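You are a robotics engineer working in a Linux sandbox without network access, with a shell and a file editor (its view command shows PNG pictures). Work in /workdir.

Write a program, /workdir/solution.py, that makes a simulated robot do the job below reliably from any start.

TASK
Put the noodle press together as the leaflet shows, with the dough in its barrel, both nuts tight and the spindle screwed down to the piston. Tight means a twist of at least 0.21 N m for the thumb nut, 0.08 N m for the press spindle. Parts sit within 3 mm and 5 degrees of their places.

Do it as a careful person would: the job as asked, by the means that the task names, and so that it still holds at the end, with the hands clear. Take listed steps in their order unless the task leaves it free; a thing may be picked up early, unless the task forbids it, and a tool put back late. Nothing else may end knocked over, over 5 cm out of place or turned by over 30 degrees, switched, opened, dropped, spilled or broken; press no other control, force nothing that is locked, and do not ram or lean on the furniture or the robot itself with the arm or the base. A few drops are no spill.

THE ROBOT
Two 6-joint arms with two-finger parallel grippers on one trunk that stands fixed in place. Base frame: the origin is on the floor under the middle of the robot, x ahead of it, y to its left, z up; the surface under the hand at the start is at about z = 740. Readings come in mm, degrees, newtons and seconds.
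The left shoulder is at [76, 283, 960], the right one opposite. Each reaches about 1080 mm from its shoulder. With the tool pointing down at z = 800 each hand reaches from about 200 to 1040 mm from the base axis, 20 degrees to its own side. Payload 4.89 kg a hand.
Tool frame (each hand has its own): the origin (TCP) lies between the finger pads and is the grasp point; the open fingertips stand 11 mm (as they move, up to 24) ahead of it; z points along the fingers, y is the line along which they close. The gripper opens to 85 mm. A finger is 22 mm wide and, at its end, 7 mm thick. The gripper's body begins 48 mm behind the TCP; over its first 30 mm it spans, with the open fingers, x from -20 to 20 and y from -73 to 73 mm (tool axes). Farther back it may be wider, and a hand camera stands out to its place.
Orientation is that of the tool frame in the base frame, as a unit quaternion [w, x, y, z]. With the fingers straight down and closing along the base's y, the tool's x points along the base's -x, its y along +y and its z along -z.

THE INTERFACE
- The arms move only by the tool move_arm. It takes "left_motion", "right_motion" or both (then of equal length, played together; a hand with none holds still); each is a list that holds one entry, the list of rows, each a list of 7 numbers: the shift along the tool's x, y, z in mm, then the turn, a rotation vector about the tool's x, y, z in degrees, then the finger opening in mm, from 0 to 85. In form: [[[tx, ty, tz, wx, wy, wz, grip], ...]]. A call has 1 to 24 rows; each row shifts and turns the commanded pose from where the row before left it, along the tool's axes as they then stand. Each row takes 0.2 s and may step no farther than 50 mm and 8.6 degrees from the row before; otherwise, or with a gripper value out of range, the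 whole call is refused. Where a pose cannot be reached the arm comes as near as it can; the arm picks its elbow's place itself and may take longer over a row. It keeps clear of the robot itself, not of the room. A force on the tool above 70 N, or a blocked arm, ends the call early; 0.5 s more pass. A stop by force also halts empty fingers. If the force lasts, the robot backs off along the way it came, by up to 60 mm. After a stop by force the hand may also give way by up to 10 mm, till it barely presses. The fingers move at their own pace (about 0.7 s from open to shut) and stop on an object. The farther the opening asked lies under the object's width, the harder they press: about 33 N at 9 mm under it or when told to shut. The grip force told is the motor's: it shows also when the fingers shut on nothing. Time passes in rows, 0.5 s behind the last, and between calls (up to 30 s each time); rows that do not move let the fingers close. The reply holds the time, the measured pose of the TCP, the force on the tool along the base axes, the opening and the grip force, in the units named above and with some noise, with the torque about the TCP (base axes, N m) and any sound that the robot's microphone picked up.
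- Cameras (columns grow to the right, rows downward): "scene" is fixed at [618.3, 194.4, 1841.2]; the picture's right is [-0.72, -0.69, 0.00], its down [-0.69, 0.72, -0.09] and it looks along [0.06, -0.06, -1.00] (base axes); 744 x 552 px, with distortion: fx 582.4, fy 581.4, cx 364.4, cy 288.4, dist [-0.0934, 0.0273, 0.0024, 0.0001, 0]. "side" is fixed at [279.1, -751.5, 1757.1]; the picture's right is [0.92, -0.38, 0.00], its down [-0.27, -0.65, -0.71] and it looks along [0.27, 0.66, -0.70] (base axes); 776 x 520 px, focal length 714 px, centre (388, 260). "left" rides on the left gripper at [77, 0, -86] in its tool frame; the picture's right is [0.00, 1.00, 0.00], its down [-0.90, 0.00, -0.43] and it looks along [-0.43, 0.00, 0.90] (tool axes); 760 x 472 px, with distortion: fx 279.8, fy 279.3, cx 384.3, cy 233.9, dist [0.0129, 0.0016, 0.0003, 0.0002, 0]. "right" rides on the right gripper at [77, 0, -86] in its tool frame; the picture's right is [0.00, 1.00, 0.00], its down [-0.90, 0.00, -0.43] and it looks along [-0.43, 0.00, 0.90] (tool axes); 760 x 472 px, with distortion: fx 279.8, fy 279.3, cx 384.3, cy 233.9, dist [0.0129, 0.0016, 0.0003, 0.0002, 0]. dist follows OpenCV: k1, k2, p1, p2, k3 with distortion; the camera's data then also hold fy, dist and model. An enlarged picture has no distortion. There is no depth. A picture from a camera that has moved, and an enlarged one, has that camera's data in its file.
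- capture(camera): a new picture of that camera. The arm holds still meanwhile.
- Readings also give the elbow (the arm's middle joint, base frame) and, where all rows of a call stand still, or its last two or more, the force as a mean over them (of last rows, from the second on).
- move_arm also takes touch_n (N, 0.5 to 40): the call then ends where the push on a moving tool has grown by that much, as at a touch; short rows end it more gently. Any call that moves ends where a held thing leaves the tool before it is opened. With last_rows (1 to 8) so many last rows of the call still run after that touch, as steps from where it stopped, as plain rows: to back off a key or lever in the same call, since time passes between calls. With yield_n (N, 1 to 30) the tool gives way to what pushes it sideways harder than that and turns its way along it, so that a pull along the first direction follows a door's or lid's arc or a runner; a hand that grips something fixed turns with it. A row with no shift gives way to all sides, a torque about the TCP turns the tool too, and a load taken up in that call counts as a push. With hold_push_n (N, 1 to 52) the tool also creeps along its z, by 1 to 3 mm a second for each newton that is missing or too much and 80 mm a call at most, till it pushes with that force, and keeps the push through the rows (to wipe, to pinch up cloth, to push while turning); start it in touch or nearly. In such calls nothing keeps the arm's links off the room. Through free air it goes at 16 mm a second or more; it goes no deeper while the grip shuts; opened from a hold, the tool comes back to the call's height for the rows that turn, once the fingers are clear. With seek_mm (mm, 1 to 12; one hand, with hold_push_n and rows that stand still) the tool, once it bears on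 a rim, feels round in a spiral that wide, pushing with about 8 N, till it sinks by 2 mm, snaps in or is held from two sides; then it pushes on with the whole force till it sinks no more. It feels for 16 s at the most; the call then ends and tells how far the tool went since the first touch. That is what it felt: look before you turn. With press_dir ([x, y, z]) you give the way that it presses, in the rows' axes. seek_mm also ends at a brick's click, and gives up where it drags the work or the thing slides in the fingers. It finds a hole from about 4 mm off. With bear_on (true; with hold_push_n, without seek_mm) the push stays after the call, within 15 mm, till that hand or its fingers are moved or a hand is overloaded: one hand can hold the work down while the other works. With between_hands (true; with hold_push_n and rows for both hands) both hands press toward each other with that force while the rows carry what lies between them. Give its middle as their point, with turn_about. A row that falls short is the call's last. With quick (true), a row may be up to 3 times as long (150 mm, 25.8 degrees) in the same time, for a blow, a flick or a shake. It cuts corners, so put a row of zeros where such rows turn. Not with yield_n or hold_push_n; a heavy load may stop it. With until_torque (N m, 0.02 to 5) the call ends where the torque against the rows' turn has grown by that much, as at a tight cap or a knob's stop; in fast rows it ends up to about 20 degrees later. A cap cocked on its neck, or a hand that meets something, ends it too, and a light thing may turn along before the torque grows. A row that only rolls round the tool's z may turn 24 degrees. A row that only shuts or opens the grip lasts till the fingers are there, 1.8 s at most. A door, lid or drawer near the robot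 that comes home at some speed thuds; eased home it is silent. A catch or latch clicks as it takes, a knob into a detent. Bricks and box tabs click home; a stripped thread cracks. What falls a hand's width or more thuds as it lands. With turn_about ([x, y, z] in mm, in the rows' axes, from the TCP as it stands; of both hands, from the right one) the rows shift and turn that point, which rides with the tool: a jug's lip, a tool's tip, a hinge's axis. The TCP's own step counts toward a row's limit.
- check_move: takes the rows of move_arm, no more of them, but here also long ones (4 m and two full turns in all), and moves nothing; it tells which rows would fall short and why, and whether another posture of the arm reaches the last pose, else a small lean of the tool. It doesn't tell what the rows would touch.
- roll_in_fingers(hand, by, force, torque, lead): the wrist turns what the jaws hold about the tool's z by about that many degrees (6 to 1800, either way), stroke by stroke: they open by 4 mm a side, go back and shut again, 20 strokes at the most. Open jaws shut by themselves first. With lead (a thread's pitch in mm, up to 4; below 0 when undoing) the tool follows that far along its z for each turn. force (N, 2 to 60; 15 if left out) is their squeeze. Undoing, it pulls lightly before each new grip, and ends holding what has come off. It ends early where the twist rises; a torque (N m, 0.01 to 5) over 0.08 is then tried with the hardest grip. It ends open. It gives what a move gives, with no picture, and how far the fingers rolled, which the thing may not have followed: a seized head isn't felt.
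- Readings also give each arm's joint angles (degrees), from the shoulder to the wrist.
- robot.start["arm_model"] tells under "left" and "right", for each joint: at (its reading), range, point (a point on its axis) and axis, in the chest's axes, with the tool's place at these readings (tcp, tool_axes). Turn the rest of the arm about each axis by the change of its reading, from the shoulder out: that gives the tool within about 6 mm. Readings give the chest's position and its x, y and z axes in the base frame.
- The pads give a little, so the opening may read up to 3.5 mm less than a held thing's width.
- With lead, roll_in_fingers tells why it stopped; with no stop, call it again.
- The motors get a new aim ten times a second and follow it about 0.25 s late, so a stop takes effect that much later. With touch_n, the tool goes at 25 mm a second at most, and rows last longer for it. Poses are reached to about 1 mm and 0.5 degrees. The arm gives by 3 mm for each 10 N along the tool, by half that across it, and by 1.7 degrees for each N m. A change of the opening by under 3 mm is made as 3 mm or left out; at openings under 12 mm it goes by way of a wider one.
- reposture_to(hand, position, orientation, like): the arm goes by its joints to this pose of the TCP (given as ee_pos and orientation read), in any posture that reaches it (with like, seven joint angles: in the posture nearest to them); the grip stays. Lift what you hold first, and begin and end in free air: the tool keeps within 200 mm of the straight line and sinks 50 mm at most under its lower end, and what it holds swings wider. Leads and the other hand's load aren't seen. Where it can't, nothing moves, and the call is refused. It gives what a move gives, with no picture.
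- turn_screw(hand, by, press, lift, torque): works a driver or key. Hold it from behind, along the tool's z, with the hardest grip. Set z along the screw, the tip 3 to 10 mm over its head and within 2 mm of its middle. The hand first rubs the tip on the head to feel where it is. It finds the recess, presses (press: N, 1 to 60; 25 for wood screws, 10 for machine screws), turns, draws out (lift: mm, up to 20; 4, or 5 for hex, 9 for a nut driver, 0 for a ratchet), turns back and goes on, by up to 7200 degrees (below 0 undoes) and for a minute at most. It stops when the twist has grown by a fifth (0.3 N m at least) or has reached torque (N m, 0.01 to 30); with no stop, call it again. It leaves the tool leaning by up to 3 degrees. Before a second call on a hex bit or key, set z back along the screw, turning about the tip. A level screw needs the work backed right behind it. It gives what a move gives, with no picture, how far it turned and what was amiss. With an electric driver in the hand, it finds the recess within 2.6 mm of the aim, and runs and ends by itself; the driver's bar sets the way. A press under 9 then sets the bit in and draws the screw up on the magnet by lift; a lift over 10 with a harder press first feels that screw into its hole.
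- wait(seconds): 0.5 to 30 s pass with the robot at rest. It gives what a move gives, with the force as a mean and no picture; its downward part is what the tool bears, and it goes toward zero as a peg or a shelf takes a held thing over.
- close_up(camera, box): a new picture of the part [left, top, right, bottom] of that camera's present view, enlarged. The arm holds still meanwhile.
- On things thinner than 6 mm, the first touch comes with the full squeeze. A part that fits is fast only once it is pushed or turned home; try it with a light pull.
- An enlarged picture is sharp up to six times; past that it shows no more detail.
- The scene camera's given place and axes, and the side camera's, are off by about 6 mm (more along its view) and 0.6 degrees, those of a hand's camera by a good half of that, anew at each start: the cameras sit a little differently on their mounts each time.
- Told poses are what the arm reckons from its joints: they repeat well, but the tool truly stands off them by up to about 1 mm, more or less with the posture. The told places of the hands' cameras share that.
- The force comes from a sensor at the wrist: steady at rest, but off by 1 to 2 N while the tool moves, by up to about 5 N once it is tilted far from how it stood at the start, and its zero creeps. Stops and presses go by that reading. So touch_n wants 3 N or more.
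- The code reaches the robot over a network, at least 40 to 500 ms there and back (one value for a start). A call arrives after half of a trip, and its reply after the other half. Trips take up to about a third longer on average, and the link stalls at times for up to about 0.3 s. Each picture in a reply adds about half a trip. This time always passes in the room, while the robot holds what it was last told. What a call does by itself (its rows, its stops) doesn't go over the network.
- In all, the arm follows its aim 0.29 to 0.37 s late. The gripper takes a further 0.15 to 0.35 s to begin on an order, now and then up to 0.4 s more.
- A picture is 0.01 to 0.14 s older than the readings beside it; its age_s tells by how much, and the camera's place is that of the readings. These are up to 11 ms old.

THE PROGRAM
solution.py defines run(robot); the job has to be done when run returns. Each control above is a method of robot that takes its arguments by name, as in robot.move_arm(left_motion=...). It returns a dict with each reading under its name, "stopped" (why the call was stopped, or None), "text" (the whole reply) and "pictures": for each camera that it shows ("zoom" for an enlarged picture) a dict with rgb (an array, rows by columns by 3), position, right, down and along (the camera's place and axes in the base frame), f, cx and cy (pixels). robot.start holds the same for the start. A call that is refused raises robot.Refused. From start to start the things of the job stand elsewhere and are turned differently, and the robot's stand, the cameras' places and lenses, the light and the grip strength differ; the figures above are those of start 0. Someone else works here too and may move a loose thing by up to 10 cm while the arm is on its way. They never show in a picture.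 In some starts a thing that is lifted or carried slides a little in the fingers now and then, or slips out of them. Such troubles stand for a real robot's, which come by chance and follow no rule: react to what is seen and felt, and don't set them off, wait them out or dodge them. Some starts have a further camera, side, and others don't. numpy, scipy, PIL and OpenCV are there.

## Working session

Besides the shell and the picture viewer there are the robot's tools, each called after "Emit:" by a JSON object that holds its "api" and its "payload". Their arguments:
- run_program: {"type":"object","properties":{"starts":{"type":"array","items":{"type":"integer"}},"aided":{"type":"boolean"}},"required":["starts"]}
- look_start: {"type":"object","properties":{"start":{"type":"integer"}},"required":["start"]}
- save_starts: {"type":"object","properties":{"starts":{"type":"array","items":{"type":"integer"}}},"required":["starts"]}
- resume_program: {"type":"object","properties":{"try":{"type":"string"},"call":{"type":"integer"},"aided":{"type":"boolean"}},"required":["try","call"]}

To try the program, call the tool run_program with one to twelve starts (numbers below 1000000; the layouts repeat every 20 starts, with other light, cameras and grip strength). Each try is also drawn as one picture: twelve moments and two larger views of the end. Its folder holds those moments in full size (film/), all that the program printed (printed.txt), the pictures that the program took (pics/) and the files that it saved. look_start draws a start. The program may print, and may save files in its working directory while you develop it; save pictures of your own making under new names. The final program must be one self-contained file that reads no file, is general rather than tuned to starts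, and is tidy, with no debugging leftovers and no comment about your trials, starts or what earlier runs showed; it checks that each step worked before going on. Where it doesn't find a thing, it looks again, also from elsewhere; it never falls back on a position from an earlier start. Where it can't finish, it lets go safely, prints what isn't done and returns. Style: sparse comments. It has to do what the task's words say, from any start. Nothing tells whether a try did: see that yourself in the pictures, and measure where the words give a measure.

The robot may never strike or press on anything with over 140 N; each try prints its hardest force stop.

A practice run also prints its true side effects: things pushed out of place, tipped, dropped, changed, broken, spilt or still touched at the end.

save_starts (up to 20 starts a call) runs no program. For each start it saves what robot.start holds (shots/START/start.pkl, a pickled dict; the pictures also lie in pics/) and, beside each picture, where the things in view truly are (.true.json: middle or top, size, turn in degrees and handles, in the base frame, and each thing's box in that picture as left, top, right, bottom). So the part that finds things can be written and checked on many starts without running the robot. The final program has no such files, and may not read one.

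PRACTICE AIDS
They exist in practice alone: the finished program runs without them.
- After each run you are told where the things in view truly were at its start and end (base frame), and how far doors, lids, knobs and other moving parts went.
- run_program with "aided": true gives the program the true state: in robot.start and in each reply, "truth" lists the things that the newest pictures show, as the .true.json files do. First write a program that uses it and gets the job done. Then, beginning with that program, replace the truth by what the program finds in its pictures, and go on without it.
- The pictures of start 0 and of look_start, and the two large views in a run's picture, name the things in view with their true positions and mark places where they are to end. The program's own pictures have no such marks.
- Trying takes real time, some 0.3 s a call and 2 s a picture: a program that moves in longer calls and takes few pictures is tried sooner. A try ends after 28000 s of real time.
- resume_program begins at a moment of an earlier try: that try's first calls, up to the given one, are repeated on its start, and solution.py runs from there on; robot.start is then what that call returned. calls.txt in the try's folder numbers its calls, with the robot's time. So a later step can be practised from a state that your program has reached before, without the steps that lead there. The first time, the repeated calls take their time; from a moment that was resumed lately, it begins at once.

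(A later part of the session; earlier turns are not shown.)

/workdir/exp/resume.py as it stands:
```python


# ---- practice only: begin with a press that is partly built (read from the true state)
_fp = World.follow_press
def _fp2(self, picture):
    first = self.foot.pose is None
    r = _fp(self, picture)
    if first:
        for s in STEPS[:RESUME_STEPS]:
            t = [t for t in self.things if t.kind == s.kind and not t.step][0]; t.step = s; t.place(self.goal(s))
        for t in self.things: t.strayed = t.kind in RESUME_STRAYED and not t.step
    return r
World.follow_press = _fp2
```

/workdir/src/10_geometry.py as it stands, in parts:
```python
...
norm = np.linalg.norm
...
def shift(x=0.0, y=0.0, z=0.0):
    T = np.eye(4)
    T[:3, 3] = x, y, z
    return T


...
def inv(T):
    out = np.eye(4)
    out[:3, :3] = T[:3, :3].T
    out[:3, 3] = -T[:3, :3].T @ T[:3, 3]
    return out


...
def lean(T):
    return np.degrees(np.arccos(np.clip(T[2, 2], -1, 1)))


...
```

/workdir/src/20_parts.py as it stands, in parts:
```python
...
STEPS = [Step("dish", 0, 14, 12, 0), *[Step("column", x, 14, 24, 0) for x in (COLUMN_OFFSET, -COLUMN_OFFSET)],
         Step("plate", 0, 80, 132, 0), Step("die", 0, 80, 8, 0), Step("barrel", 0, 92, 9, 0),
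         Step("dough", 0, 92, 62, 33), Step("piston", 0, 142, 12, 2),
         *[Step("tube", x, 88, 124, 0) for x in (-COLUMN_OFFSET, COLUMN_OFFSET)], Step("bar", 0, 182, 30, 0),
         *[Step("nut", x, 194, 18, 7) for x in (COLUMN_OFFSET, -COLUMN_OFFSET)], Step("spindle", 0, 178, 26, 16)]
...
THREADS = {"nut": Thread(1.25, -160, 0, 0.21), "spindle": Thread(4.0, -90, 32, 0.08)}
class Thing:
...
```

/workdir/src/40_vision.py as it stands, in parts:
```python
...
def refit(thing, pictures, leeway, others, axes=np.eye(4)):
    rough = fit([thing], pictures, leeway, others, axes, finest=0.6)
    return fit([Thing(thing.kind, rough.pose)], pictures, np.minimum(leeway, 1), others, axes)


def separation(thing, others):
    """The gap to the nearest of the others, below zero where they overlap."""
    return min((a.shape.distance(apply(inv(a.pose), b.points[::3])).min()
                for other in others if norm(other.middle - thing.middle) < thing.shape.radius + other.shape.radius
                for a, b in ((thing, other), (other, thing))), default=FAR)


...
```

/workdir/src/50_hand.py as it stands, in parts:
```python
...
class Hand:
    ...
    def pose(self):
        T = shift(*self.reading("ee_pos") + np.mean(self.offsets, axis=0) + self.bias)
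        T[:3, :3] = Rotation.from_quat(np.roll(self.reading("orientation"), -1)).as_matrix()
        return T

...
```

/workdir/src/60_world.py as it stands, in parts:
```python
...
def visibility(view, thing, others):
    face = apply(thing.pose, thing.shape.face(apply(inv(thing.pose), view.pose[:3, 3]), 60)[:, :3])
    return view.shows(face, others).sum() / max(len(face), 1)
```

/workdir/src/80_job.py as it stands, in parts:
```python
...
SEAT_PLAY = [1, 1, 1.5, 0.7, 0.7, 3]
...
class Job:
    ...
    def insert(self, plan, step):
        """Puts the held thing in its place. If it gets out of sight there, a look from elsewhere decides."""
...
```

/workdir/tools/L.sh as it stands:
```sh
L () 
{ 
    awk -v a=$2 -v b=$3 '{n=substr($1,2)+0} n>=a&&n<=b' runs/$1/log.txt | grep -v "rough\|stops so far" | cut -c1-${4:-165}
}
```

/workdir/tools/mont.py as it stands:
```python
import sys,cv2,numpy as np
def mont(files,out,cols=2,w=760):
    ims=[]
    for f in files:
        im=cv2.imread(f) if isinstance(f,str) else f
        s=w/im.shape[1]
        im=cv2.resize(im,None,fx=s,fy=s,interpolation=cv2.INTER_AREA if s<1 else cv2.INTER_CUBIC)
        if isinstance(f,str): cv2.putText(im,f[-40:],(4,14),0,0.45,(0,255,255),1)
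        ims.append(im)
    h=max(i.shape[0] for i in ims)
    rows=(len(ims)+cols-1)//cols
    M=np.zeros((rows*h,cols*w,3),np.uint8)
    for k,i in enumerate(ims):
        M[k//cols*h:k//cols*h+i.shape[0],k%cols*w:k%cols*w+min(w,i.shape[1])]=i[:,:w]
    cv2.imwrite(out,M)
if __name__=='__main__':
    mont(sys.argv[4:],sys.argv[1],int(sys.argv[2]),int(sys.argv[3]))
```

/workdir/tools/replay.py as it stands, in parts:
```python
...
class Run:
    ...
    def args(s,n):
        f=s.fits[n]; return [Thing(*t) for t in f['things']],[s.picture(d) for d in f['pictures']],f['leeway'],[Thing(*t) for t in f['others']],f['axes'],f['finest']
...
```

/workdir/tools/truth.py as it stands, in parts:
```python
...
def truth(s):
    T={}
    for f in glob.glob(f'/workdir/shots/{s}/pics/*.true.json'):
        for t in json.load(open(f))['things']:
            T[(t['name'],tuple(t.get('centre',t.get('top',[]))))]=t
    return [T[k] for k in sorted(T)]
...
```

```bash
cd /workdir && . tools/L.sh; L 030_start114 806 836 175 | grep -v " mv " | head -30; echo; L 030_start114 836 870 175 | grep -v " mv " | head -24; echo; grep -n SETBACK runs/030_start119/log.txt | cut -c1-120; sed -n 1,40p tools/replay.py | cut -c1-160
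```

```text
[806 t1279] SETBACK it slipped out of the fingers
[818 t1287]  OVERHEAD 147
[818 t1287]   fit 521 survey>follow_press foot 0.67/0.67 d [-0.4  1.1  0. ] at [609.2 111.2 740.1] lean 0.0  0.5s
[818 t1287]   fit 522 survey>follow_press foot 0.67/0.67 d [0.2 0.9 0. ] at [609.2 111.2 740. ] lean 0.0  0.3s
[818 t1287]   fit 523 survey>follow_press foot 0.66/0.66 d [-25.5 -17.3   0. ] at [609.3 111.2 740. ] lean 0.0  0.3s
[818 t1287]   fit 524 survey>refresh holder 0.76/0.76 d [-0.6 -1.6  0. ] at [727.3 404.3 740.1] lean 0.0  0.1s
[818 t1287]   fit 525 survey>refresh rest 0.79/0.79 d [ 2.  -1.9  0. ] at [494.7 321.7 740.1] lean 0.0 err [ 0.7 -2.3  0.1] 0.0s
[818 t1287]   fit 526 survey>refresh saucer 0.68/0.68 d [-0. -0.  0.] at [ 592.  -303.4  740.1] lean 0.0  0.1s
[823 t1309]   fit 536 review>watch foot 0.70/0.70 d [-0.5  0.1  0.1] at [609.1 110.1 740.1] lean 0.0  0.3s
[823 t1309]   fit 537 review>watch foot 0.73/0.73 d [0.6 0.2 0.1] at [610.2 110.2 740.2] lean 0.0  0.4s
[823 t1309]   fit 539 review>refit dish 0.73/0.71 d [ 0.1 -0.1  0.2] at [609.4 109.9 754.3] lean 1.7 err [-1.  -0.1 -0.2] 0.1s
[825 t1309]   fit 540 review>watch foot 0.69/0.69 d [-0.6  0.1  0.1] at [609.  110.2 740.2] lean 0.0  0.3s
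[825 t1309]   fit 541 review>watch foot 0.73/0.73 d [0.4 0.  0.1] at [610.  110.1 740.2] lean 0.0  0.4s
[825 t1309]   fit 543 review>refit die 0.79/0.79 d [0.1 0.  0.1] at [610.2 110.3 820.2] lean 1.0 err [0.1 0.3 0.7] 0.1s
[827 t1309]   fit 544 review>watch foot 0.70/0.70 d [-0.5  0.1  0.2] at [609.1 110.2 740.2] lean 0.0  0.3s
[827 t1309]   fit 545 review>watch foot 0.73/0.73 d [ 0.4 -0.   0.2] at [610.  110.  740.3] lean 0.0  0.4s
[827 t1309]   fit 547 review>refit barrel 0.62/0.60 d [-0. -0.  0.] at [609.9 110.1 831.6] lean 0.5 err [-0.4  0.1 -0.4] 0.1s
[829 t1309]   fit 548 review>watch foot 0.70/0.70 d [-0.5  0.1  0.1] at [609.1 110.1 740.1] lean 0.0  0.3s
[829 t1309]   fit 549 review>watch foot 0.73/0.73 d [0.5 0.1 0.1] at [610.1 110.2 740.2] lean 0.0  0.4s
[831 t1309]   fit 550 review>watch foot 0.71/0.71 d [-0.5  0.1  0.1] at [609.1 110.2 740.2] lean 0.0  0.3s
[831 t1309]   fit 551 review>watch foot 0.73/0.73 d [ 0.4 -0.   0.2] at [610.  110.  740.3] lean 0.0  0.4s
[831 t1309]   fit 553 review>refit piston 0.53/0.49 d [-0.1 -0.1 -0. ] at [608.8 109.2 881.2] lean 1.1 err [-0.9 -0.5 -0.8] 0.1s
[834 t1319]   fit 554 confirm>watch foot 0.77/0.77 d [ 0.4  0.3 -0.5] at [610.  110.4 739.6] lean 0.0 err [ 0.   0.4 -0.4] 0.3s
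[834 t1319]   fit 555 confirm>watch foot 0.73/0.73 d [ 0.5 -0.   0.1] at [610.2 110.  740.2] lean 0.0 err [0.2 0.  0.2] 0.4s
[834 t1319]   fit 557 confirm>refit piston 0.56/0.45 d [-0.2  0.1 -0. ] at [608.7 110.  876.8] lean 1.1 err [-1.5 -0.3 -5.2] 0.1s
[834 t1319]   fit 559 confirm>refit piston 0.62/0.51 d [-0.1  0.4 -0.1] at [606.5 114.2 878.8] lean 11.4 err [-2.7  0.8 -3.5] 0.1s
[834 t1319] SETBACK the piston does not sit right

[846 t1327]  OVERHEAD 160
[846 t1327]   fit 562 survey>follow_press foot 0.65/0.65 d [-0.4  1.1  0. ] at [609.2 111.2 740.1] lean 0.0  0.5s
[846 t1327]   fit 563 survey>follow_press foot 0.65/0.65 d [0.3 0.9 0. ] at [609.3 111.1 740. ] lean 0.0  0.3s
[846 t1327]   fit 564 survey>follow_press foot 0.65/0.65 d [-25.7 -16.8   0. ] at [609.3 111.2 740. ] lean 0.0  0.3s
[846 t1327]   fit 565 survey>refresh holder 0.76/0.76 d [-0.  0.  0.] at [727.3 404.4 740.1] lean 0.0  0.1s
[846 t1327]   fit 566 survey>refresh rest 0.79/0.79 d [-0.  0.  0.] at [494.7 321.7 740.1] lean 0.0 err [ 0.7 -2.3  0.1] 0.0s
[846 t1327]   fit 567 survey>refresh saucer 0.69/0.69 d [ 0. -0. -0.] at [ 592.  -303.4  740.1] lean 0.0  0.1s
[846 t1327]   fit 568 survey>refresh spindle 0.57/0.57 d [-0.   0.1  0. ] at [708.8 185.  753.9] lean 90.0 err [-1.6 -0.  -0.1] 0.0s
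[846 t1327]   fit 569 survey>refresh piston 0.48/0.48 d [0.8 2.6 0. ] at [607.1 116.8 878.8] lean 11.4 err [-1.9  3.4 -3.5] 0.0s
[851 t1341]   fit 570 review>watch foot 0.69/0.69 d [-0.5  0.4 -0. ] at [609.1 110.4 740. ] lean 0.0  0.4s
[851 t1341]   fit 571 review>watch foot 0.72/0.72 d [0.7 0.1 0. ] at [610.4 110.1 740.1] lean 0.0  0.4s
[851 t1341]   fit 573 review>refit dish 0.74/0.73 d [ 0.  -0.1  0.1] at [609.2 109.8 754.1] lean 1.4 err [-1.1 -0.2 -0.4] 0.1s
[853 t1341]   fit 574 review>watch foot 0.69/0.69 d [-0.6  0.3  0.1] at [609.  110.3 740.1] lean 0.0  0.3s
[853 t1341]   fit 575 review>watch foot 0.72/0.72 d [ 0.7 -0.1  0.1] at [610.3 110.  740.1] lean 0.0  0.4s
[853 t1341]   fit 577 review>refit die 0.79/0.78 d [0.1 0.  0.1] at [610.2 110.3 820.2] lean 0.9 err [0.  0.3 0.7] 0.1s
[855 t1341]   fit 578 review>watch foot 0.71/0.71 d [-0.6  0.3  0.1] at [609.  110.4 740.1] lean 0.0  0.3s
[855 t1341]   fit 579 review>watch foot 0.74/0.74 d [0.7 0.  0. ] at [610.4 110.1 740.1] lean 0.0  0.4s
[855 t1341]   fit 581 review>refit barrel 0.58/0.56 d [0. 0. 0.] at [609.9 110.  831.6] lean 0.4 err [-0.3  0.1 -0.4] 0.1s
[857 t1341]   fit 582 review>watch foot 0.71/0.71 d [-0.6  0.3  0. ] at [609.  110.4 740.1] lean 0.0  0.3s
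[857 t1341]   fit 583 review>watch foot 0.73/0.73 d [0.7 0.1 0. ] at [610.4 110.1 740.1] lean 0.0  0.4s
[857 t1341] STEP piston 0 try 0
[860 t1352]   fit 584 inspect>glance piston 0.56/0.56 d [-0.5 -2.7  0. ] at [606.8 114.1 878.8] lean 11.4 err [-2.3  0.6 -3.5] 0.1s
[863 t1357]   fit 586 settled>refit piston 0.66/0.60 d [ 0.3 -0.2 -0.4] at [607.2 114.4 878.5] lean 11.4 err [-1.9  1.  -3.9] 0.1s
[863 t1357]   fit 588 settled>refit piston 0.69/0.68 d [-0.3  1.   0.6] at [608.  110.8 882.9] lean 7.2 err [-4.2  0.9  0.8] 0.1s

431:[224 t439] SETBACK it slipped out of the fingers
441:[229 t450] SETBACK the dough is not to be seen in its place
# python3 tools/replay.py RUN [cols w] FIT... -> overlays of logged fits (green result, magenta start) in view/a.png
import sys; sys.path.insert(0,'/workdir/tools')
from dev import *
def loadall(f):
    out=[]
    with open(f,'rb') as h:
        try:
            while 1: out.append(pickle.load(h))
        except (EOFError,pickle.UnpicklingError): return out
class Run:
    def __init__(s,name):
        s.dir=sorted(glob.glob(f'/workdir/runs/*_start{name}'))[-1] if str(name).isdigit() else '/workdir/runs/'+name
        P=loadall(s.dir+'/pictures.pkl'); s.jpg={p[0]:p[1] for p in P}; s.truth={p[0]:p[2] for p in P}; s.fits={f['n']:f for f in loadall(s.dir+'/fits.pkl')}
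    def picture(s,d):
        p=Picture(np.ascontiguousarray(cv2.imdecode(s.jpg[d['id']],1)[...,::-1]),d['pose'],d['lens'],d['gripper']); p.table_tone=d['tone']; return p
    def args(s,n):
        f=s.fits[n]; return [Thing(*t) for t in f['things']],[s.picture(d) for d in f['pictures']],f['leeway'],[Thing(*t) for t in f['others']],f['axes'],f['fin
    def state(s,k):
        d=loadall(s.dir+'/states.pkl')[k]; hands=[]
        w=World(None,hands)
        for t,(kind,pose,step) in zip(w.things,d['things']): t.place(pose); t.step=step and Step(*step)
        w.corners,w.spots,w.clutter,w.walls=d['corners'],d['spots'].astype(float),d['clutter'].astype(float),d['walls']
        for h in d['hands']:
            o=types.SimpleNamespace(**h); o.load=h['load'] and Load(w.things[h['load'][0]],*h['load'][1:]); o.span=o.load.width if o.load else o.opening
            o.view=lambda tool,o=o: View(tool@o.mount,np.array([[280,0,380],[0,280,236],[0,0,1.]]),(760,472),(tool,o.span)); hands.append(o)
        return w,d['tag']
def draw(p,things,others,pose,g=1.25,start=True):
    im=cv2.resize(bgr(p.rgb,g),None,fx=2,fy=2,interpolation=cv2.INTER_CUBIC); M=pose@inv(things[0].pose)
    for T,c in [(np.eye(4),(255,0,255))]*start+[(M,(0,255,0))]:
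        E=p.template([Thing(t.kind,T@t.pose) for t in things],2,others)[0]
        for u in p.project(E[:,:3]): cv2.circle(im,tuple(np.round(u*2+.5).astype(int)),1 if p.scale(things[0].middle)<2.5 else 2,c,-1)
    if p.scale(things[0].middle)*things[0].shape.radius*5<p.size[1]:
        c=p.project(apply(M,things[0].middle))*2; h=int(p.scale(things[0].middle)*(things[0].shape.radius*2+60)*2)
        im=cv2.getRectSubPix(im,(int(h*1.61),h),tuple(map(float,np.clip(c,0,p.size*2-1))))
    return im
if __name__=='__main__':
    R=Run(sys.argv[1]); ims=[]
    for n in sys.argv[4:]:
        n,*k=map(int,n.split('.')); th,ps,_,ot,_,_=R.args(n)
        for p in [ps[i] for i in k] or ps:
```

```bash
cd /workdir && OMP_NUM_THREADS=1 python3 tools/replay.py 030_start114 2 640 553 559 && . tools/L.sh; L 030_start114 258 275 175 | head -30; L 030_start119 215 232 175 | head -30
```

```text
[258 t446]   fit 307 settled>refit tube 0.96/0.95 d [ 0.1 -0.   0.1] at [ 755.  -197.9  739.8] lean 0.0 err [-1.   0.1 -0.2] 0.1s
[258 t446]   fit 309 settled>refit tube 0.96/0.95 d [0. 0. 0.] at [ 755.  -198.   739.8] lean 0.0 err [-1.   0.  -0.2] 0.1s
[258 t446]  PICK tube right cost 5.3 tilt 0/0 width 22 open 40/40 final True
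[259 t451]    mv r advance>pick>grip 1  [754.9, -75.9, 844.6] F [0.0, 0.4, 0.0] Mz 0.01 w 40.0 0.1 
[260 t453]    mv r advance>pick>travel 6  [756.5, -197.4, 890.4] F [0.0, 0.8, -0.2] Mz 0.0 w 40.0 0.0 
[261 t453]   fit 310 advance>pick tube 0.93/0.93 d [ 0.1 -0.1  0. ] at [ 755.  -198.   739.8] lean 0.0 err [-1.  -0.  -0.2] 0.1s
[262 t454]    mv r pick>seize>line 1  [755.6, -197.8, 885.2] F [0.2, 0.8, 0.1] Mz -0.01 w 40.0 0.1 
[263 t457]    mv r seize>feel>line 11 {'touch_n': 4} [755.9, -197.6, 830.6] F [0.1, 0.4, 0.0] Mz 0.0 w 40.0 0.1 
[264 t458]    mv r pick>seize>grip 1  [755.9, -197.6, 830.6] F [-0.1, 0.3, 0.2] Mz 0.0 w 21.9 28.2 
[265 t461]    mv r pick>feel>line 9 {'touch_n': 12} [755.8, -197.7, 875.9] F [0.1, 0.8, -1.0] Mz 0.0 w 21.9 27.8 
[266 t464]    mv r insert>guide>travel 14  [611.0, 42.0, 1065.9] F [0.4, 0.6, 0.0] Mz 0.0 w 0.0 22.2 STOP stopped in row 14 (right hand): the held thing left the tool; the com
[266 t464]    txt heard: thud
[266 t464] SETBACK it slipped out of the fingers
[267 t466]    mv r advance>insert>grip 1  [611.1, 42.1, 1065.7] F [0.4, 0.6, -0.2] Mz -0.01 w 40.0 0.0 
[268 t469]    mv r advance>insert>travel 10  [426.4, -201.0, 1099.6] F [0.8, -0.5, -0.4] Mz 0.1 w 40.0 0.1 
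[269 t472]    mv r insert>look_again>travel 13  [496.5, 45.1, 974.9] F [0.2, 0.6, -0.3] Mz -0.01 w 40.0 0.0 
[271 t472]   fit 311 confirm>watch foot 0.71/0.71 d [0.2 0.1 0.1] at [609.8 110.1 740.1] lean 0.0 err [-0.2  0.1  0.1] 0.2s
[271 t472]   fit 312 confirm>watch foot 0.72/0.72 d [-0.7  0.7  0.6] at [608.9 110.7 740.6] lean 0.0 err [-1.1  0.7  0.6] 0.3s
[271 t472]   fit 314 confirm>refit tube 0.17/0.12 d [ 2.6  0.2 -0.8] at [614.   42.  828.2] lean 0.4 err [-120.9   -0.7  125.2] 0.1s
[271 t472]   fit 316 confirm>refit tube 0.25/0.16 d [ 0.7  0.1 -0.2] at [619.   37.6 827.6] lean 9.5 err [-116.3    2.3  124. ] 0.0s
[271 t472] SETBACK the tube is not to be seen in its place
[272 t477]    mv r survey>withdraw>travel 14  [222.5, -300.5, 1060.0] F [0.5, 0.9, -0.4] Mz -0.01 w 40.0 0.1 
[273 t482]    mv l survey>withdraw>travel 24  [294.4, 287.6, 1074.9] F [-0.6, 0.0, 0.3] Mz 0.02 w 72.4 0.1 
[274 t484]    mv l survey>withdraw>travel 3  [219.0, 299.8, 1059.9] F [0.4, -0.2, 0.2] Mz 0.0 w 72.4 0.1 
[215 t424]    mv r seize>clasp>grip 1  [470.4, -280.4, 801.0] F [0.3, 0.5, 0.7] Mz 0.01 w 30.3 0.5 
[219 t430] NOTE squeeze 0.7 ask 30 w 30.3
[220 t430]   fit 269 seize>holds dough 0.75/0.75 d [ 1.  -0.  -2.7] at [ 470.9 -280.2  741.4] lean 1.1 err [ 0.4 -0.3 -2.6] 0.1s
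[221 t433]    mv r pick>feel>line 9 {'touch_n': 12} [470.3, -280.7, 845.7] F [-0.1, 0.4, -0.4] Mz 0.0 w 30.3 0.7 
[222 t433]   fit 270 check_load>holds dough 0.74/0.74 d [ 1.8  0.  -3.6] at [ 471.2 -280.7  785.2] lean 1.4 err [ 0.8 -0.6 -3.8] 0.1s
[223 t439]    mv r insert>guide>travel 24  [611.1, 109.5, 977.5] F [0.0, 0.9, 1.1] Mz 0.01 w 30.0 0.1 
[223 t439]    txt heard: thud
[224 t439]   fit 271 check_load>holds dough 0.04/0.04 d [ -3.4   6.7 -14.1] at [604.5 119.9 906.9] lean 10.4 err [129.4 267.5 176.5] 0.1s
[224 t439] SETBACK it slipped out of the fingers
[225 t441]    mv r advance>insert>grip 1  [611.1, 109.5, 977.7] F [0.0, 0.8, 1.0] Mz 0.01 w 51.1 0.0 
[226 t446]    mv r advance>insert>travel 20  [425.8, -201.9, 1098.8] F [0.2, -0.6, 1.5] Mz 0.05 w 51.1 0.1 
[227 t450]    mv r insert>look_again>travel 13  [692.4, 17.1, 928.7] F [-1.0, -0.3, 0.9] Mz 0.0 w 51.1 0.1 
[229 t450]   fit 272 confirm>watch foot 0.76/0.76 d [ 0.4  0.5 -0.5] at [610.5 110.3 739.5] lean 0.0 err [ 0.5  0.3 -0.5] 0.2s
[229 t450]   fit 273 confirm>watch foot 0.66/0.66 d [-0.1 -0.2  0.3] at [610.  109.6 740.4] lean 0.0 err [ 0.  -0.4  0.4] 0.2s
[229 t450]   fit 275 confirm>refit dough 0.08/0.03 d [ 0.  -0.1 -0.5] at [611.3 111.3 826.1] lean 0.3 err [133.3 262.1  96.1] 0.0s
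[229 t450]   fit 277 confirm>refit dough 0.08/0.07 d [-0.1  0.2  0.2] at [611.4 110.8 842.1] lean 3.8 err [131.7 261.8 112.1] 0.1s
[229 t450] SETBACK the dough is not to be seen in its place
[230 t457]    mv r survey>withdraw>travel 20  [218.9, -298.9, 1059.9] F [-0.1, 0.3, 0.7] Mz -0.01 w 51.1 0.0 
[231 t462]    mv l survey>withdraw>travel 24  [294.8, 288.1, 1074.6] F [0.1, -0.3, 0.3] Mz 0.0 w 67.3 0.1 
[232 t464]    mv l survey>withdraw>travel 3  [220.2, 299.8, 1060.0] F [0.4, 0.2, 0.5] Mz 0.01 w 67.3 0.0 
```

View /workdir/view/a.png

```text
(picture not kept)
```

```bash
cd /workdir && du -sh runs && ls -d runs/0[12]*/fits.pkl runs/03*/fits.pkl | wc -l && cat > tools/seat_stats.py <<'EOF'
# scores of the seat check for present parts and for the next (absent) part, from logged confirm/review pictures
import sys; sys.path.insert(0,'/workdir/tools')
from replay import *
out=[]
for name in sys.argv[2:]:
    R=Run(name); ns=sorted(R.fits); prev=None
    for n in ns:
        f=R.fits[n]
        if f['who'] in('confirm>refit','review>refit') and prev in('confirm>watch','review>watch'):
            th,ps,lee,ot,_,_=R.args(n); t=th[0]
            a=refit(t,ps,SEAT_PLAY,ot); b=refit(t,ps,[3,3,6,4,4,8],ot)
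            tr=R.truth.get(f['pictures'][0]['id']) or []
            off=min([norm(np.array(u['centre'])-t.middle) for u in tr if 'centre' in u and t.kind in u['name'] and 'rest' not in u['name']],default=np.nan)
            d=lambda x:((inv(t.pose)@x.pose)[:3,3],lean(x.pose),separation(Thing(t.kind,x.pose),ot))
            row=dict(run=name,n=n,who=f['who'][0],kind=t.kind,nparts=len(ot),vis=[visibility(p,t,ot) for p in ps],a=a.score,da=d(a),b=b.score,db=d(b),off=off)
            k=len(ot)
            if k<len(STEPS) and STEPS[k-1].kind==t.kind and a.score>.5:
                s=STEPS[k]; g=Thing(s.kind,ot[0].pose@shift(s.along,0,s.height+s.short*(s.kind in THREADS)))
                row['next']=(s.kind,refit(g,ps,SEAT_PLAY,ot+[t]).score,max(visibility(p,g,ot+[t]) for p in ps))
            out.append(row)
        prev=f['who']
pickle.dump(out,open(sys.argv[1],'wb'))
EOF
A=$(ls -d runs/02[1-4]_start* runs/027_start* runs/030_start* | xargs -n1 basename); export OMP_NUM_THREADS=1; python3 tools/seat_stats.py /tmp/ss1.pkl $(echo "$A" | awk 'NR%2') & python3 tools/seat_stats.py /tmp/ss2.pkl $(echo "$A" | awk 'NR%2==0'); wait
cat > /tmp/ss.py <<'EOF'
import pickle,numpy as np
np.set_printoptions(precision=2,suppress=True,linewidth=160)
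R=pickle.load(open('/tmp/ss1.pkl','rb'))+pickle.load(open('/tmp/ss2.pkl','rb'))
for k in dict.fromkeys(r['kind'] for r in R):
    for w in 'cr':
        a=np.sort([r['a'] for r in R if r['kind']==k and r['who']==w and not r['off']>6])
        if len(a): print(k,w,len(a),'present',a[:4],np.median(a).round(2),'b-a max',np.sort([r['b']-r['a'] for r in R if r['kind']==k and r['who']==w and not r['off']>6])[-3:],'sep a',np.sort([r['da'][2] for r in R if r['kind']==k and r['who']==w and r['a']>.5])[:2])
    e=np.sort([r['next'][1] for r in R if 'next' in r and r['next'][0]==k]); print('    absent',len(e),e[-4:])
for r in R:
    if r['b']>r['a']+.03 or r['a']<.5: print(r['run'],r['n'],r['who'],r['kind'],r['nparts'],np.round(r['vis'],2),f"a {r['a']:.2f} b {r['b']:.2f}",r['db'][0].round(1),f"lean {r['db'][1]:.0f} sep {r['db'][2]:.1f} off {r['off']:.0f}")
EOF
python3 /tmp/ss.py | head -70
```

```text
5.3G	runs
41
dish c 21 present [0.81 0.82 0.82 0.82] 0.84 b-a max [0.   0.01 0.01] sep a [-1.91 -1.66]
dish r 28 present [0.67 0.67 0.68 0.68] 0.72 b-a max [0.   0.01 0.01] sep a [-0.9  -0.88]
    absent 0 []
column c 42 present [0.62 0.65 0.69 0.69] 0.76 b-a max [0. 0. 0.] sep a [-1.11 -1.02]
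    absent 42 [0.25 0.27 0.34 0.37]
plate c 21 present [0.76 0.76 0.77 0.77] 0.8 b-a max [0. 0. 0.] sep a [-0.8 -0.7]
    absent 21 [0.2  0.2  0.21 0.22]
die c 21 present [0.72 0.72 0.72 0.72] 0.74 b-a max [0. 0. 0.] sep a [-0.9 -0.7]
die r 27 present [0.72 0.72 0.76 0.76] 0.78 b-a max [0.   0.01 0.01] sep a [-0.8 -0.7]
    absent 21 [0.05 0.05 0.05 0.05]
barrel c 38 present [0.57 0.6  0.6  0.62] 0.76 b-a max [0.02 0.02 0.02] sep a [-3. -2.]
barrel r 26 present [0.5  0.5  0.51 0.51] 0.65 b-a max [0.   0.02 0.04] sep a [-5.2 -1.2]
    absent 21 [0.15 0.18 0.18 0.22]
dough c 20 present [0.58 0.73 0.73 0.74] 0.76 b-a max [0.   0.   0.02] sep a [-3.3 -1.9]
    absent 27 [0.1  0.11 0.21 0.79]
piston c 20 present [0.56 0.69 0.7  0.71] 0.73 b-a max [0.01 0.01 0.06] sep a [-5.5 -0.8]
piston r 2 present [0.54 0.68] 0.61 b-a max [0.   0.02] sep a [-1.4 -0.1]
    absent 20 [0.25 0.25 0.27 0.34]
tube c 38 present [0.7  0.73 0.75 0.75] 0.79 b-a max [0.01 0.01 0.01] sep a [-1.7 -1.3]
    absent 38 [0.39 0.41 0.43 0.43]
bar c 18 present [0.74 0.76 0.76 0.77] 0.79 b-a max [0. 0. 0.] sep a [-0.86 -0.63]
    absent 19 [0.09 0.11 0.11 0.12]
nut c 72 present [0.63 0.69 0.69 0.7 ] 0.76 b-a max [0.01 0.01 0.01] sep a [-1.5 -1.1]
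    absent 54 [0.16 0.16 0.17 0.19]
spindle c 32 present [0.5  0.57 0.59 0.59] 0.67 b-a max [0.01 0.01 0.01] sep a [-1.82 -1.7 ]
    absent 36 [0.32 0.33 0.35 0.36]
024_start54 60 c dish 1 [0.97 1.  ] a 0.03 b 0.10 [  4.9  11.6 -13.5] lean 16 sep -7.0 off 115
024_start54 275 c barrel 6 [0.97 0.9 ] a 0.15 b 0.17 [ 1.2  5.9 -7.4] lean 7 sep -5.3 off 351
024_start54 634 c barrel 6 [0.89 0.93] a 0.20 b 0.28 [ 9.2 -3.3  3.3] lean 4 sep -2.2 off 22
024_start54 640 c barrel 6 [1.   0.95] a 0.02 b 0.40 [  0.7  -8.  -33. ] lean 8 sep -4.4 off 22
024_start59 300 c dough 7 [1.   0.08] a 0.04 b 0.05 [-2.1 -0.8 18.8] lean 6 sep -0.2 off 441
030_start114 313 c tube 9 [0.96 0.98] a 0.17 b 0.27 [ -0.4 -11.3   0.3] lean 9 sep -4.1 off 177
030_start114 556 c piston 13 [0.56 0.54] a 0.56 b 0.62 [-4.8 -1.3 -3.1] lean 10 sep -5.3 off 0
030_start114 580 r barrel 17 [0.67 0.63] a 0.58 b 0.62 [-0.5  1.2  1.3] lean 3 sep -6.1 off 0
024_start56 58 c dish 1 [1. 1.] a 0.03 b 0.08 [-14.5  -2.6 -15.2] lean 14 sep -7.0 off 206
024_start56 740 c dough 7 [1.   0.02] a 0.10 b 0.06 [ 1.4  0.3 17.7] lean 5 sep 0.2 off 204
024_start66 127 c column 2 [0.93 0.85] a 0.01 b 0.10 [ -0.8 -24.4  23.7] lean 10 sep 0.1 off 122
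024_start66 579 c die 5 [1.   0.96] a 0.12 b 0.14 [  4.    0.3 -11.1] lean 4 sep -3.9 off 114
030_start119 274 c dough 7 [0.58 0.05] a 0.08 b 0.07 [-6.7 -0.4 20.2] lean 18 sep -3.6 off 310
```

```bash
cd /workdir
python3 - <<'EOF'
import pickle,numpy as np
R=pickle.load(open('/tmp/ss1.pkl','rb'))+pickle.load(open('/tmp/ss2.pkl','rb'))
for r in sorted([r for r in R if r['kind']=='spindle'],key=lambda r:r['a'])[:4]: print(r['run'],r['n'],round(r['a'],2),round(r['b'],2),np.round(r['vis'],2),r['da'][0].round(1))
for k in dict.fromkeys(r['kind'] for r in R):
    S=[r for r in R if r['kind']==k and r['a']>.45 and r['who']=='c']
    print(k,'xy max',np.sort([np.hypot(*r['da'][0][:2]) for r in S])[-2:].round(1),'z',np.sort([r['da'][0][2] for r in S])[[0,1,-2,-1]].round(1),'lean',np.sort([r['da'][1] for r in S])[-2:].round(1))
EOF
grep -n "def lean" -A3 src/10_geometry.py; grep -n "def apart" -A4 src/*.py | cut -d- -f3-; grep -n "confirm\|look_again\|review" tools/fuzz.py tools/mock.py exp/resume.py | cut -c1-200
```

```text
021_start52 465 0.5 0.5 [0.77 0.98] [-0.5 -0.4  0.7]
030_start105 489 0.57 0.57 [0.78 0.98] [-0.3 -0.   0.3]
021_start49 713 0.59 0.59 [0.97 0.97] [2.4 0.3 0.8]
023_start47 472 0.59 0.59 [0.97 0.95] [ 0.5 -0.5  0.8]
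dish xy max [1.1 1.6] z [-1.1 -1.1 -0.3 -0.3] lean [1.3 1.4]
column xy max [0.9 0.9] z [-1.  -1.   0.8  1.1] lean [0.7 0.8]
plate xy max [0.9 0.9] z [-0.3 -0.1  0.4  0.4] lean [0.7 0.7]
die xy max [1. 1.] z [-0.5 -0.3  0.3  0.5] lean [0.8 1. ]
barrel xy max [0.9 2.3] z [-6.1 -5.3  0.2  0.3] lean [2.8 3.4]
dough xy max [2.9 4.4] z [-3.  -0.9  0.6  0.7] lean [1.5 1.7]
piston xy max [1.1 1.2] z [-5.2 -0.4  1.4  1.5] lean [1.8 2. ]
tube xy max [1.6 1.7] z [-1.  -0.8  0.5  0.7] lean [0.8 0.8]
bar xy max [0.8 0.9] z [-0.1 -0.1  0.5  0.5] lean [0.6 0.7]
nut xy max [1.2 1.5] z [-0.7 -0.7  1.1  1.2] lean [1.1 1.2]
spindle xy max [2.4 2.8] z [0.1 0.2 1.1 1.1] lean [1.3 1.3]
68:def lean(T):
69-    return np.degrees(np.arccos(np.clip(T[2, 2], -1, 1)))
70-
71-
src/10_geometry.py:72:def apart(A, B):
    return norm((A - B)[:2, 3]) + 1.5 * norm(rotvec(inv(A) @ B))


def between(A, B, share):
tools/fuzz.py:37:World.measure=measure; Job.review=lambda *a:None
```

```bash
cd /workdir && OMP_NUM_THREADS=1 python3 tools/replay.py 021_start52 2 560 466 && cp view/a.png view/b.png && OMP_NUM_THREADS=1 python3 tools/replay.py 021_start49 2 560 714 && python3 tools/mont.py view/c.png 1 1120 view/b.png view/a.png; sed -n 1,60p tools/fuzz.py | cut -c1-220; python3 - <<'EOF'
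import pickle,numpy as np
R=pickle.load(open('/tmp/ss1.pkl','rb'))+pickle.load(open('/tmp/ss2.pkl','rb'))
for r in R:
    if r['kind'] in('spindle','dough','barrel') and r['a']>.45 and (np.hypot(*r['da'][0][:2])>2 or abs(r['da'][0][2])>2): print(r['run'],r['n'],r['who'],r['kind'],round(r['a'],2),r['da'][0].round(1),'off',round(r['off'],1))
EOF
```

```text
# fuzz.py MODE SEED0 SEED1 : the real job on a kinematic robot with perfect sight. MODE plain | moved | dropped
import sys,time,os,io,contextlib,traceback; sys.path.insert(0,'/workdir/tools')
import dev,layout
from dev import *
class Refused(Exception): pass
class Mock:
    Refused=Refused; want=0; dragging=False
    def __init__(s): s.T={a:parking(a) for a in INWARD}; s.w=dict.fromkeys(INWARD,85); s.f=dict.fromkeys(INWARD,0); s.turned=0
    def rep(s,stopped=None):
        r={'stopped':stopped}
        for a in INWARD: r.update({a+'_ee_pos':s.T[a][:3,3].copy(),a+'_orientation':np.roll(Rotation.from_matrix(s.T[a][:3,:3]).as_quat(),1),a+'_grip_width':s.w[a],a+'_gripper_force':s.f[a],a+'_wrist_force':[0,0,0],a+'_m
        return r
    def wait(s,seconds): return s.rep()
    def capture(s,camera):
        C=s.T[camera]@MOUNT; return {'pictures':{'a':dict(C=C)}}
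    def move_arm(s,left_motion=None,right_motion=None,touch_n=None,until_torque=None,hold_push_n=None,press_dir=None):
        a='left' if left_motion else 'right'; rows=(left_motion or right_motion)[0]; assert 1<=len(rows)<=24
        for r in rows:
            assert norm(r[:3])<=50 and (norm(r[3:6])<=8.6 or (r[3]==r[4]==0 and abs(r[5])<=24)) and 0<=r[6]<=85,r
            s.T[a]=s.T[a]@shift(*r[:3])@turn(*r[3:6])
            if spare(a,s.T[a])<-8: out.append('REACH')
        s.w[a]=max(r[6],s.want); s.f[a]=30*(r[6]<s.want)
        if touch_n and r[6]==0 and s.dragging: return s.rep('touch')
        if until_torque:
            s.turned+=1
            if s.turned%2==0: return s.rep('torque')
        return s.rep()
dev.developed=lambda r: View(r['pictures']['a']['C'],np.array([[280,0,380],[0,280,236],[0,0,1.]]),(760,472))
View.tones=np.zeros((16,16,3),np.float32); dev.commonest=lambda x:np.zeros(3)
dev.fit=lambda things,*a,**k: Fit(.9,things[0].pose,.9)
Hand.snap=lambda h,*a: h.view(h.pose)
World.snap=lambda w,h,*a: h.view(h.pose)
World.overhead=lambda w:None; World.follow_press=lambda w,p:True; World.refresh=lambda *a:None; Job.glance=lambda *a:None
def measure(w,t,ps):
    v=[visibility(p,t,w.standing(t)) for p in ps]
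    if min(v)<.55: out.append(f'VIS{min(v):.1f}')
World.measure=measure; Job.review=lambda *a:None
def wrapm(cls,name,before=None,after=None):
    f=getattr(cls,name)
    def g(*a,**k):
        if before: before(*a,**k)
        r=f(*a,**k)
        if after: after(*a,**k)
        return r
    setattr(cls,name,g)
def onpick(j,p,t,rise):
    R.want=p.width; R.last=t; out.append(f"{p.hand.side[0]}{p.cost:.0f}t{180-lean(p.tool):.0f}/{180-lean(p.goal@p.grip):.0f}w{p.width}"+('' if p.final else '>HAND' if p.sequel else f'>R{lean(p.goal):.0f}'))
def settle(j,*a):
    t=R.last; l=lean(t.pose); att=min(ATTITUDES[t.kind],key=lambda A:abs(lean(A)-{('die',75):0,('bar',50):0,('bar',20):0,('bar',30):0}.get((t.kind,round(l)),l)))
    t.place(resting(t.kind,turn(*unit(np.cross(t.pose[:3,2],UP))*(l-lean(att)))@t.pose,[*t.middle[:2],740]))
wrapm(Job,'pick',onpick); wrapm(Job,'put_down',after=settle); wrapm(Job,'tighten',lambda j,t:setattr(R,'want',HOLDS[t.kind][-1].width))
wrapm(Job,'drag',lambda *a:(setattr(R,'dragging',True),out.append(f'DRAG{len(out)}')),lambda *a:setattr(R,'dragging',False))
def disturb(w,t,mode,rng):
    tree=cKDTree(w.clutter[:,:2])
    for _ in range(300):
        a=rng.uniform(0,360)
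        if mode=='moved':
            if t.kind in('column','dough','plate') or t.points[:,2].min()>742 or lean(t.pose)%90>3 and lean(t.pose)%90<87: return
            g=Thing(t.kind,shift(*apply(turn(z=a),[rng.uniform(40,100),0,0]))@t.pose)
        else:
021_start49 388 c dough 0.76 [ 0.  -2.9 -0.9] off 3.1
021_start49 713 c spindle 0.59 [2.4 0.3 0.8] off 0.5
021_start52 471 c spindle 0.68 [-1.3 -2.5  1. ] off 0.6
024_start54 405 c barrel 0.57 [ 2.3  0.1 -6.1] off 5.0
024_start54 436 c barrel 0.76 [ 0.5 -0.1 -5.2] off 5.0
024_start54 467 c barrel 0.77 [-0.6 -0.2 -5.2] off 5.0
024_start54 498 c barrel 0.74 [-0.3 -0.1 -5.3] off 5.0
024_start54 529 c barrel 0.77 [-0.4 -0.1 -5.2] off 5.0
024_start54 560 c barrel 0.77 [-0.1 -0.4 -5. ] off 5.1
024_start54 591 c barrel 0.75 [-0.1 -0.8 -5. ] off 5.0
030_start105 495 c spindle 0.69 [-0.9 -2.   0.5] off 0.6
030_start114 280 c dough 0.78 [2.4 0.6 0.3] off 2.5
022_start53 509 c spindle 0.72 [-0.  -2.1  0.1] off 0.8
024_start56 817 c dough 0.81 [ 2.3 -0.1  0.3] off 2.8
024_start56 1006 c spindle 0.69 [-1.5 -1.4  0.2] off 1.0
027_start68 412 c dough 0.73 [ 1.3  4.2 -0.1] off 3.4
030_start119 334 c dough 0.58 [ 1.7 -2.2 -3. ] off 2.4
```

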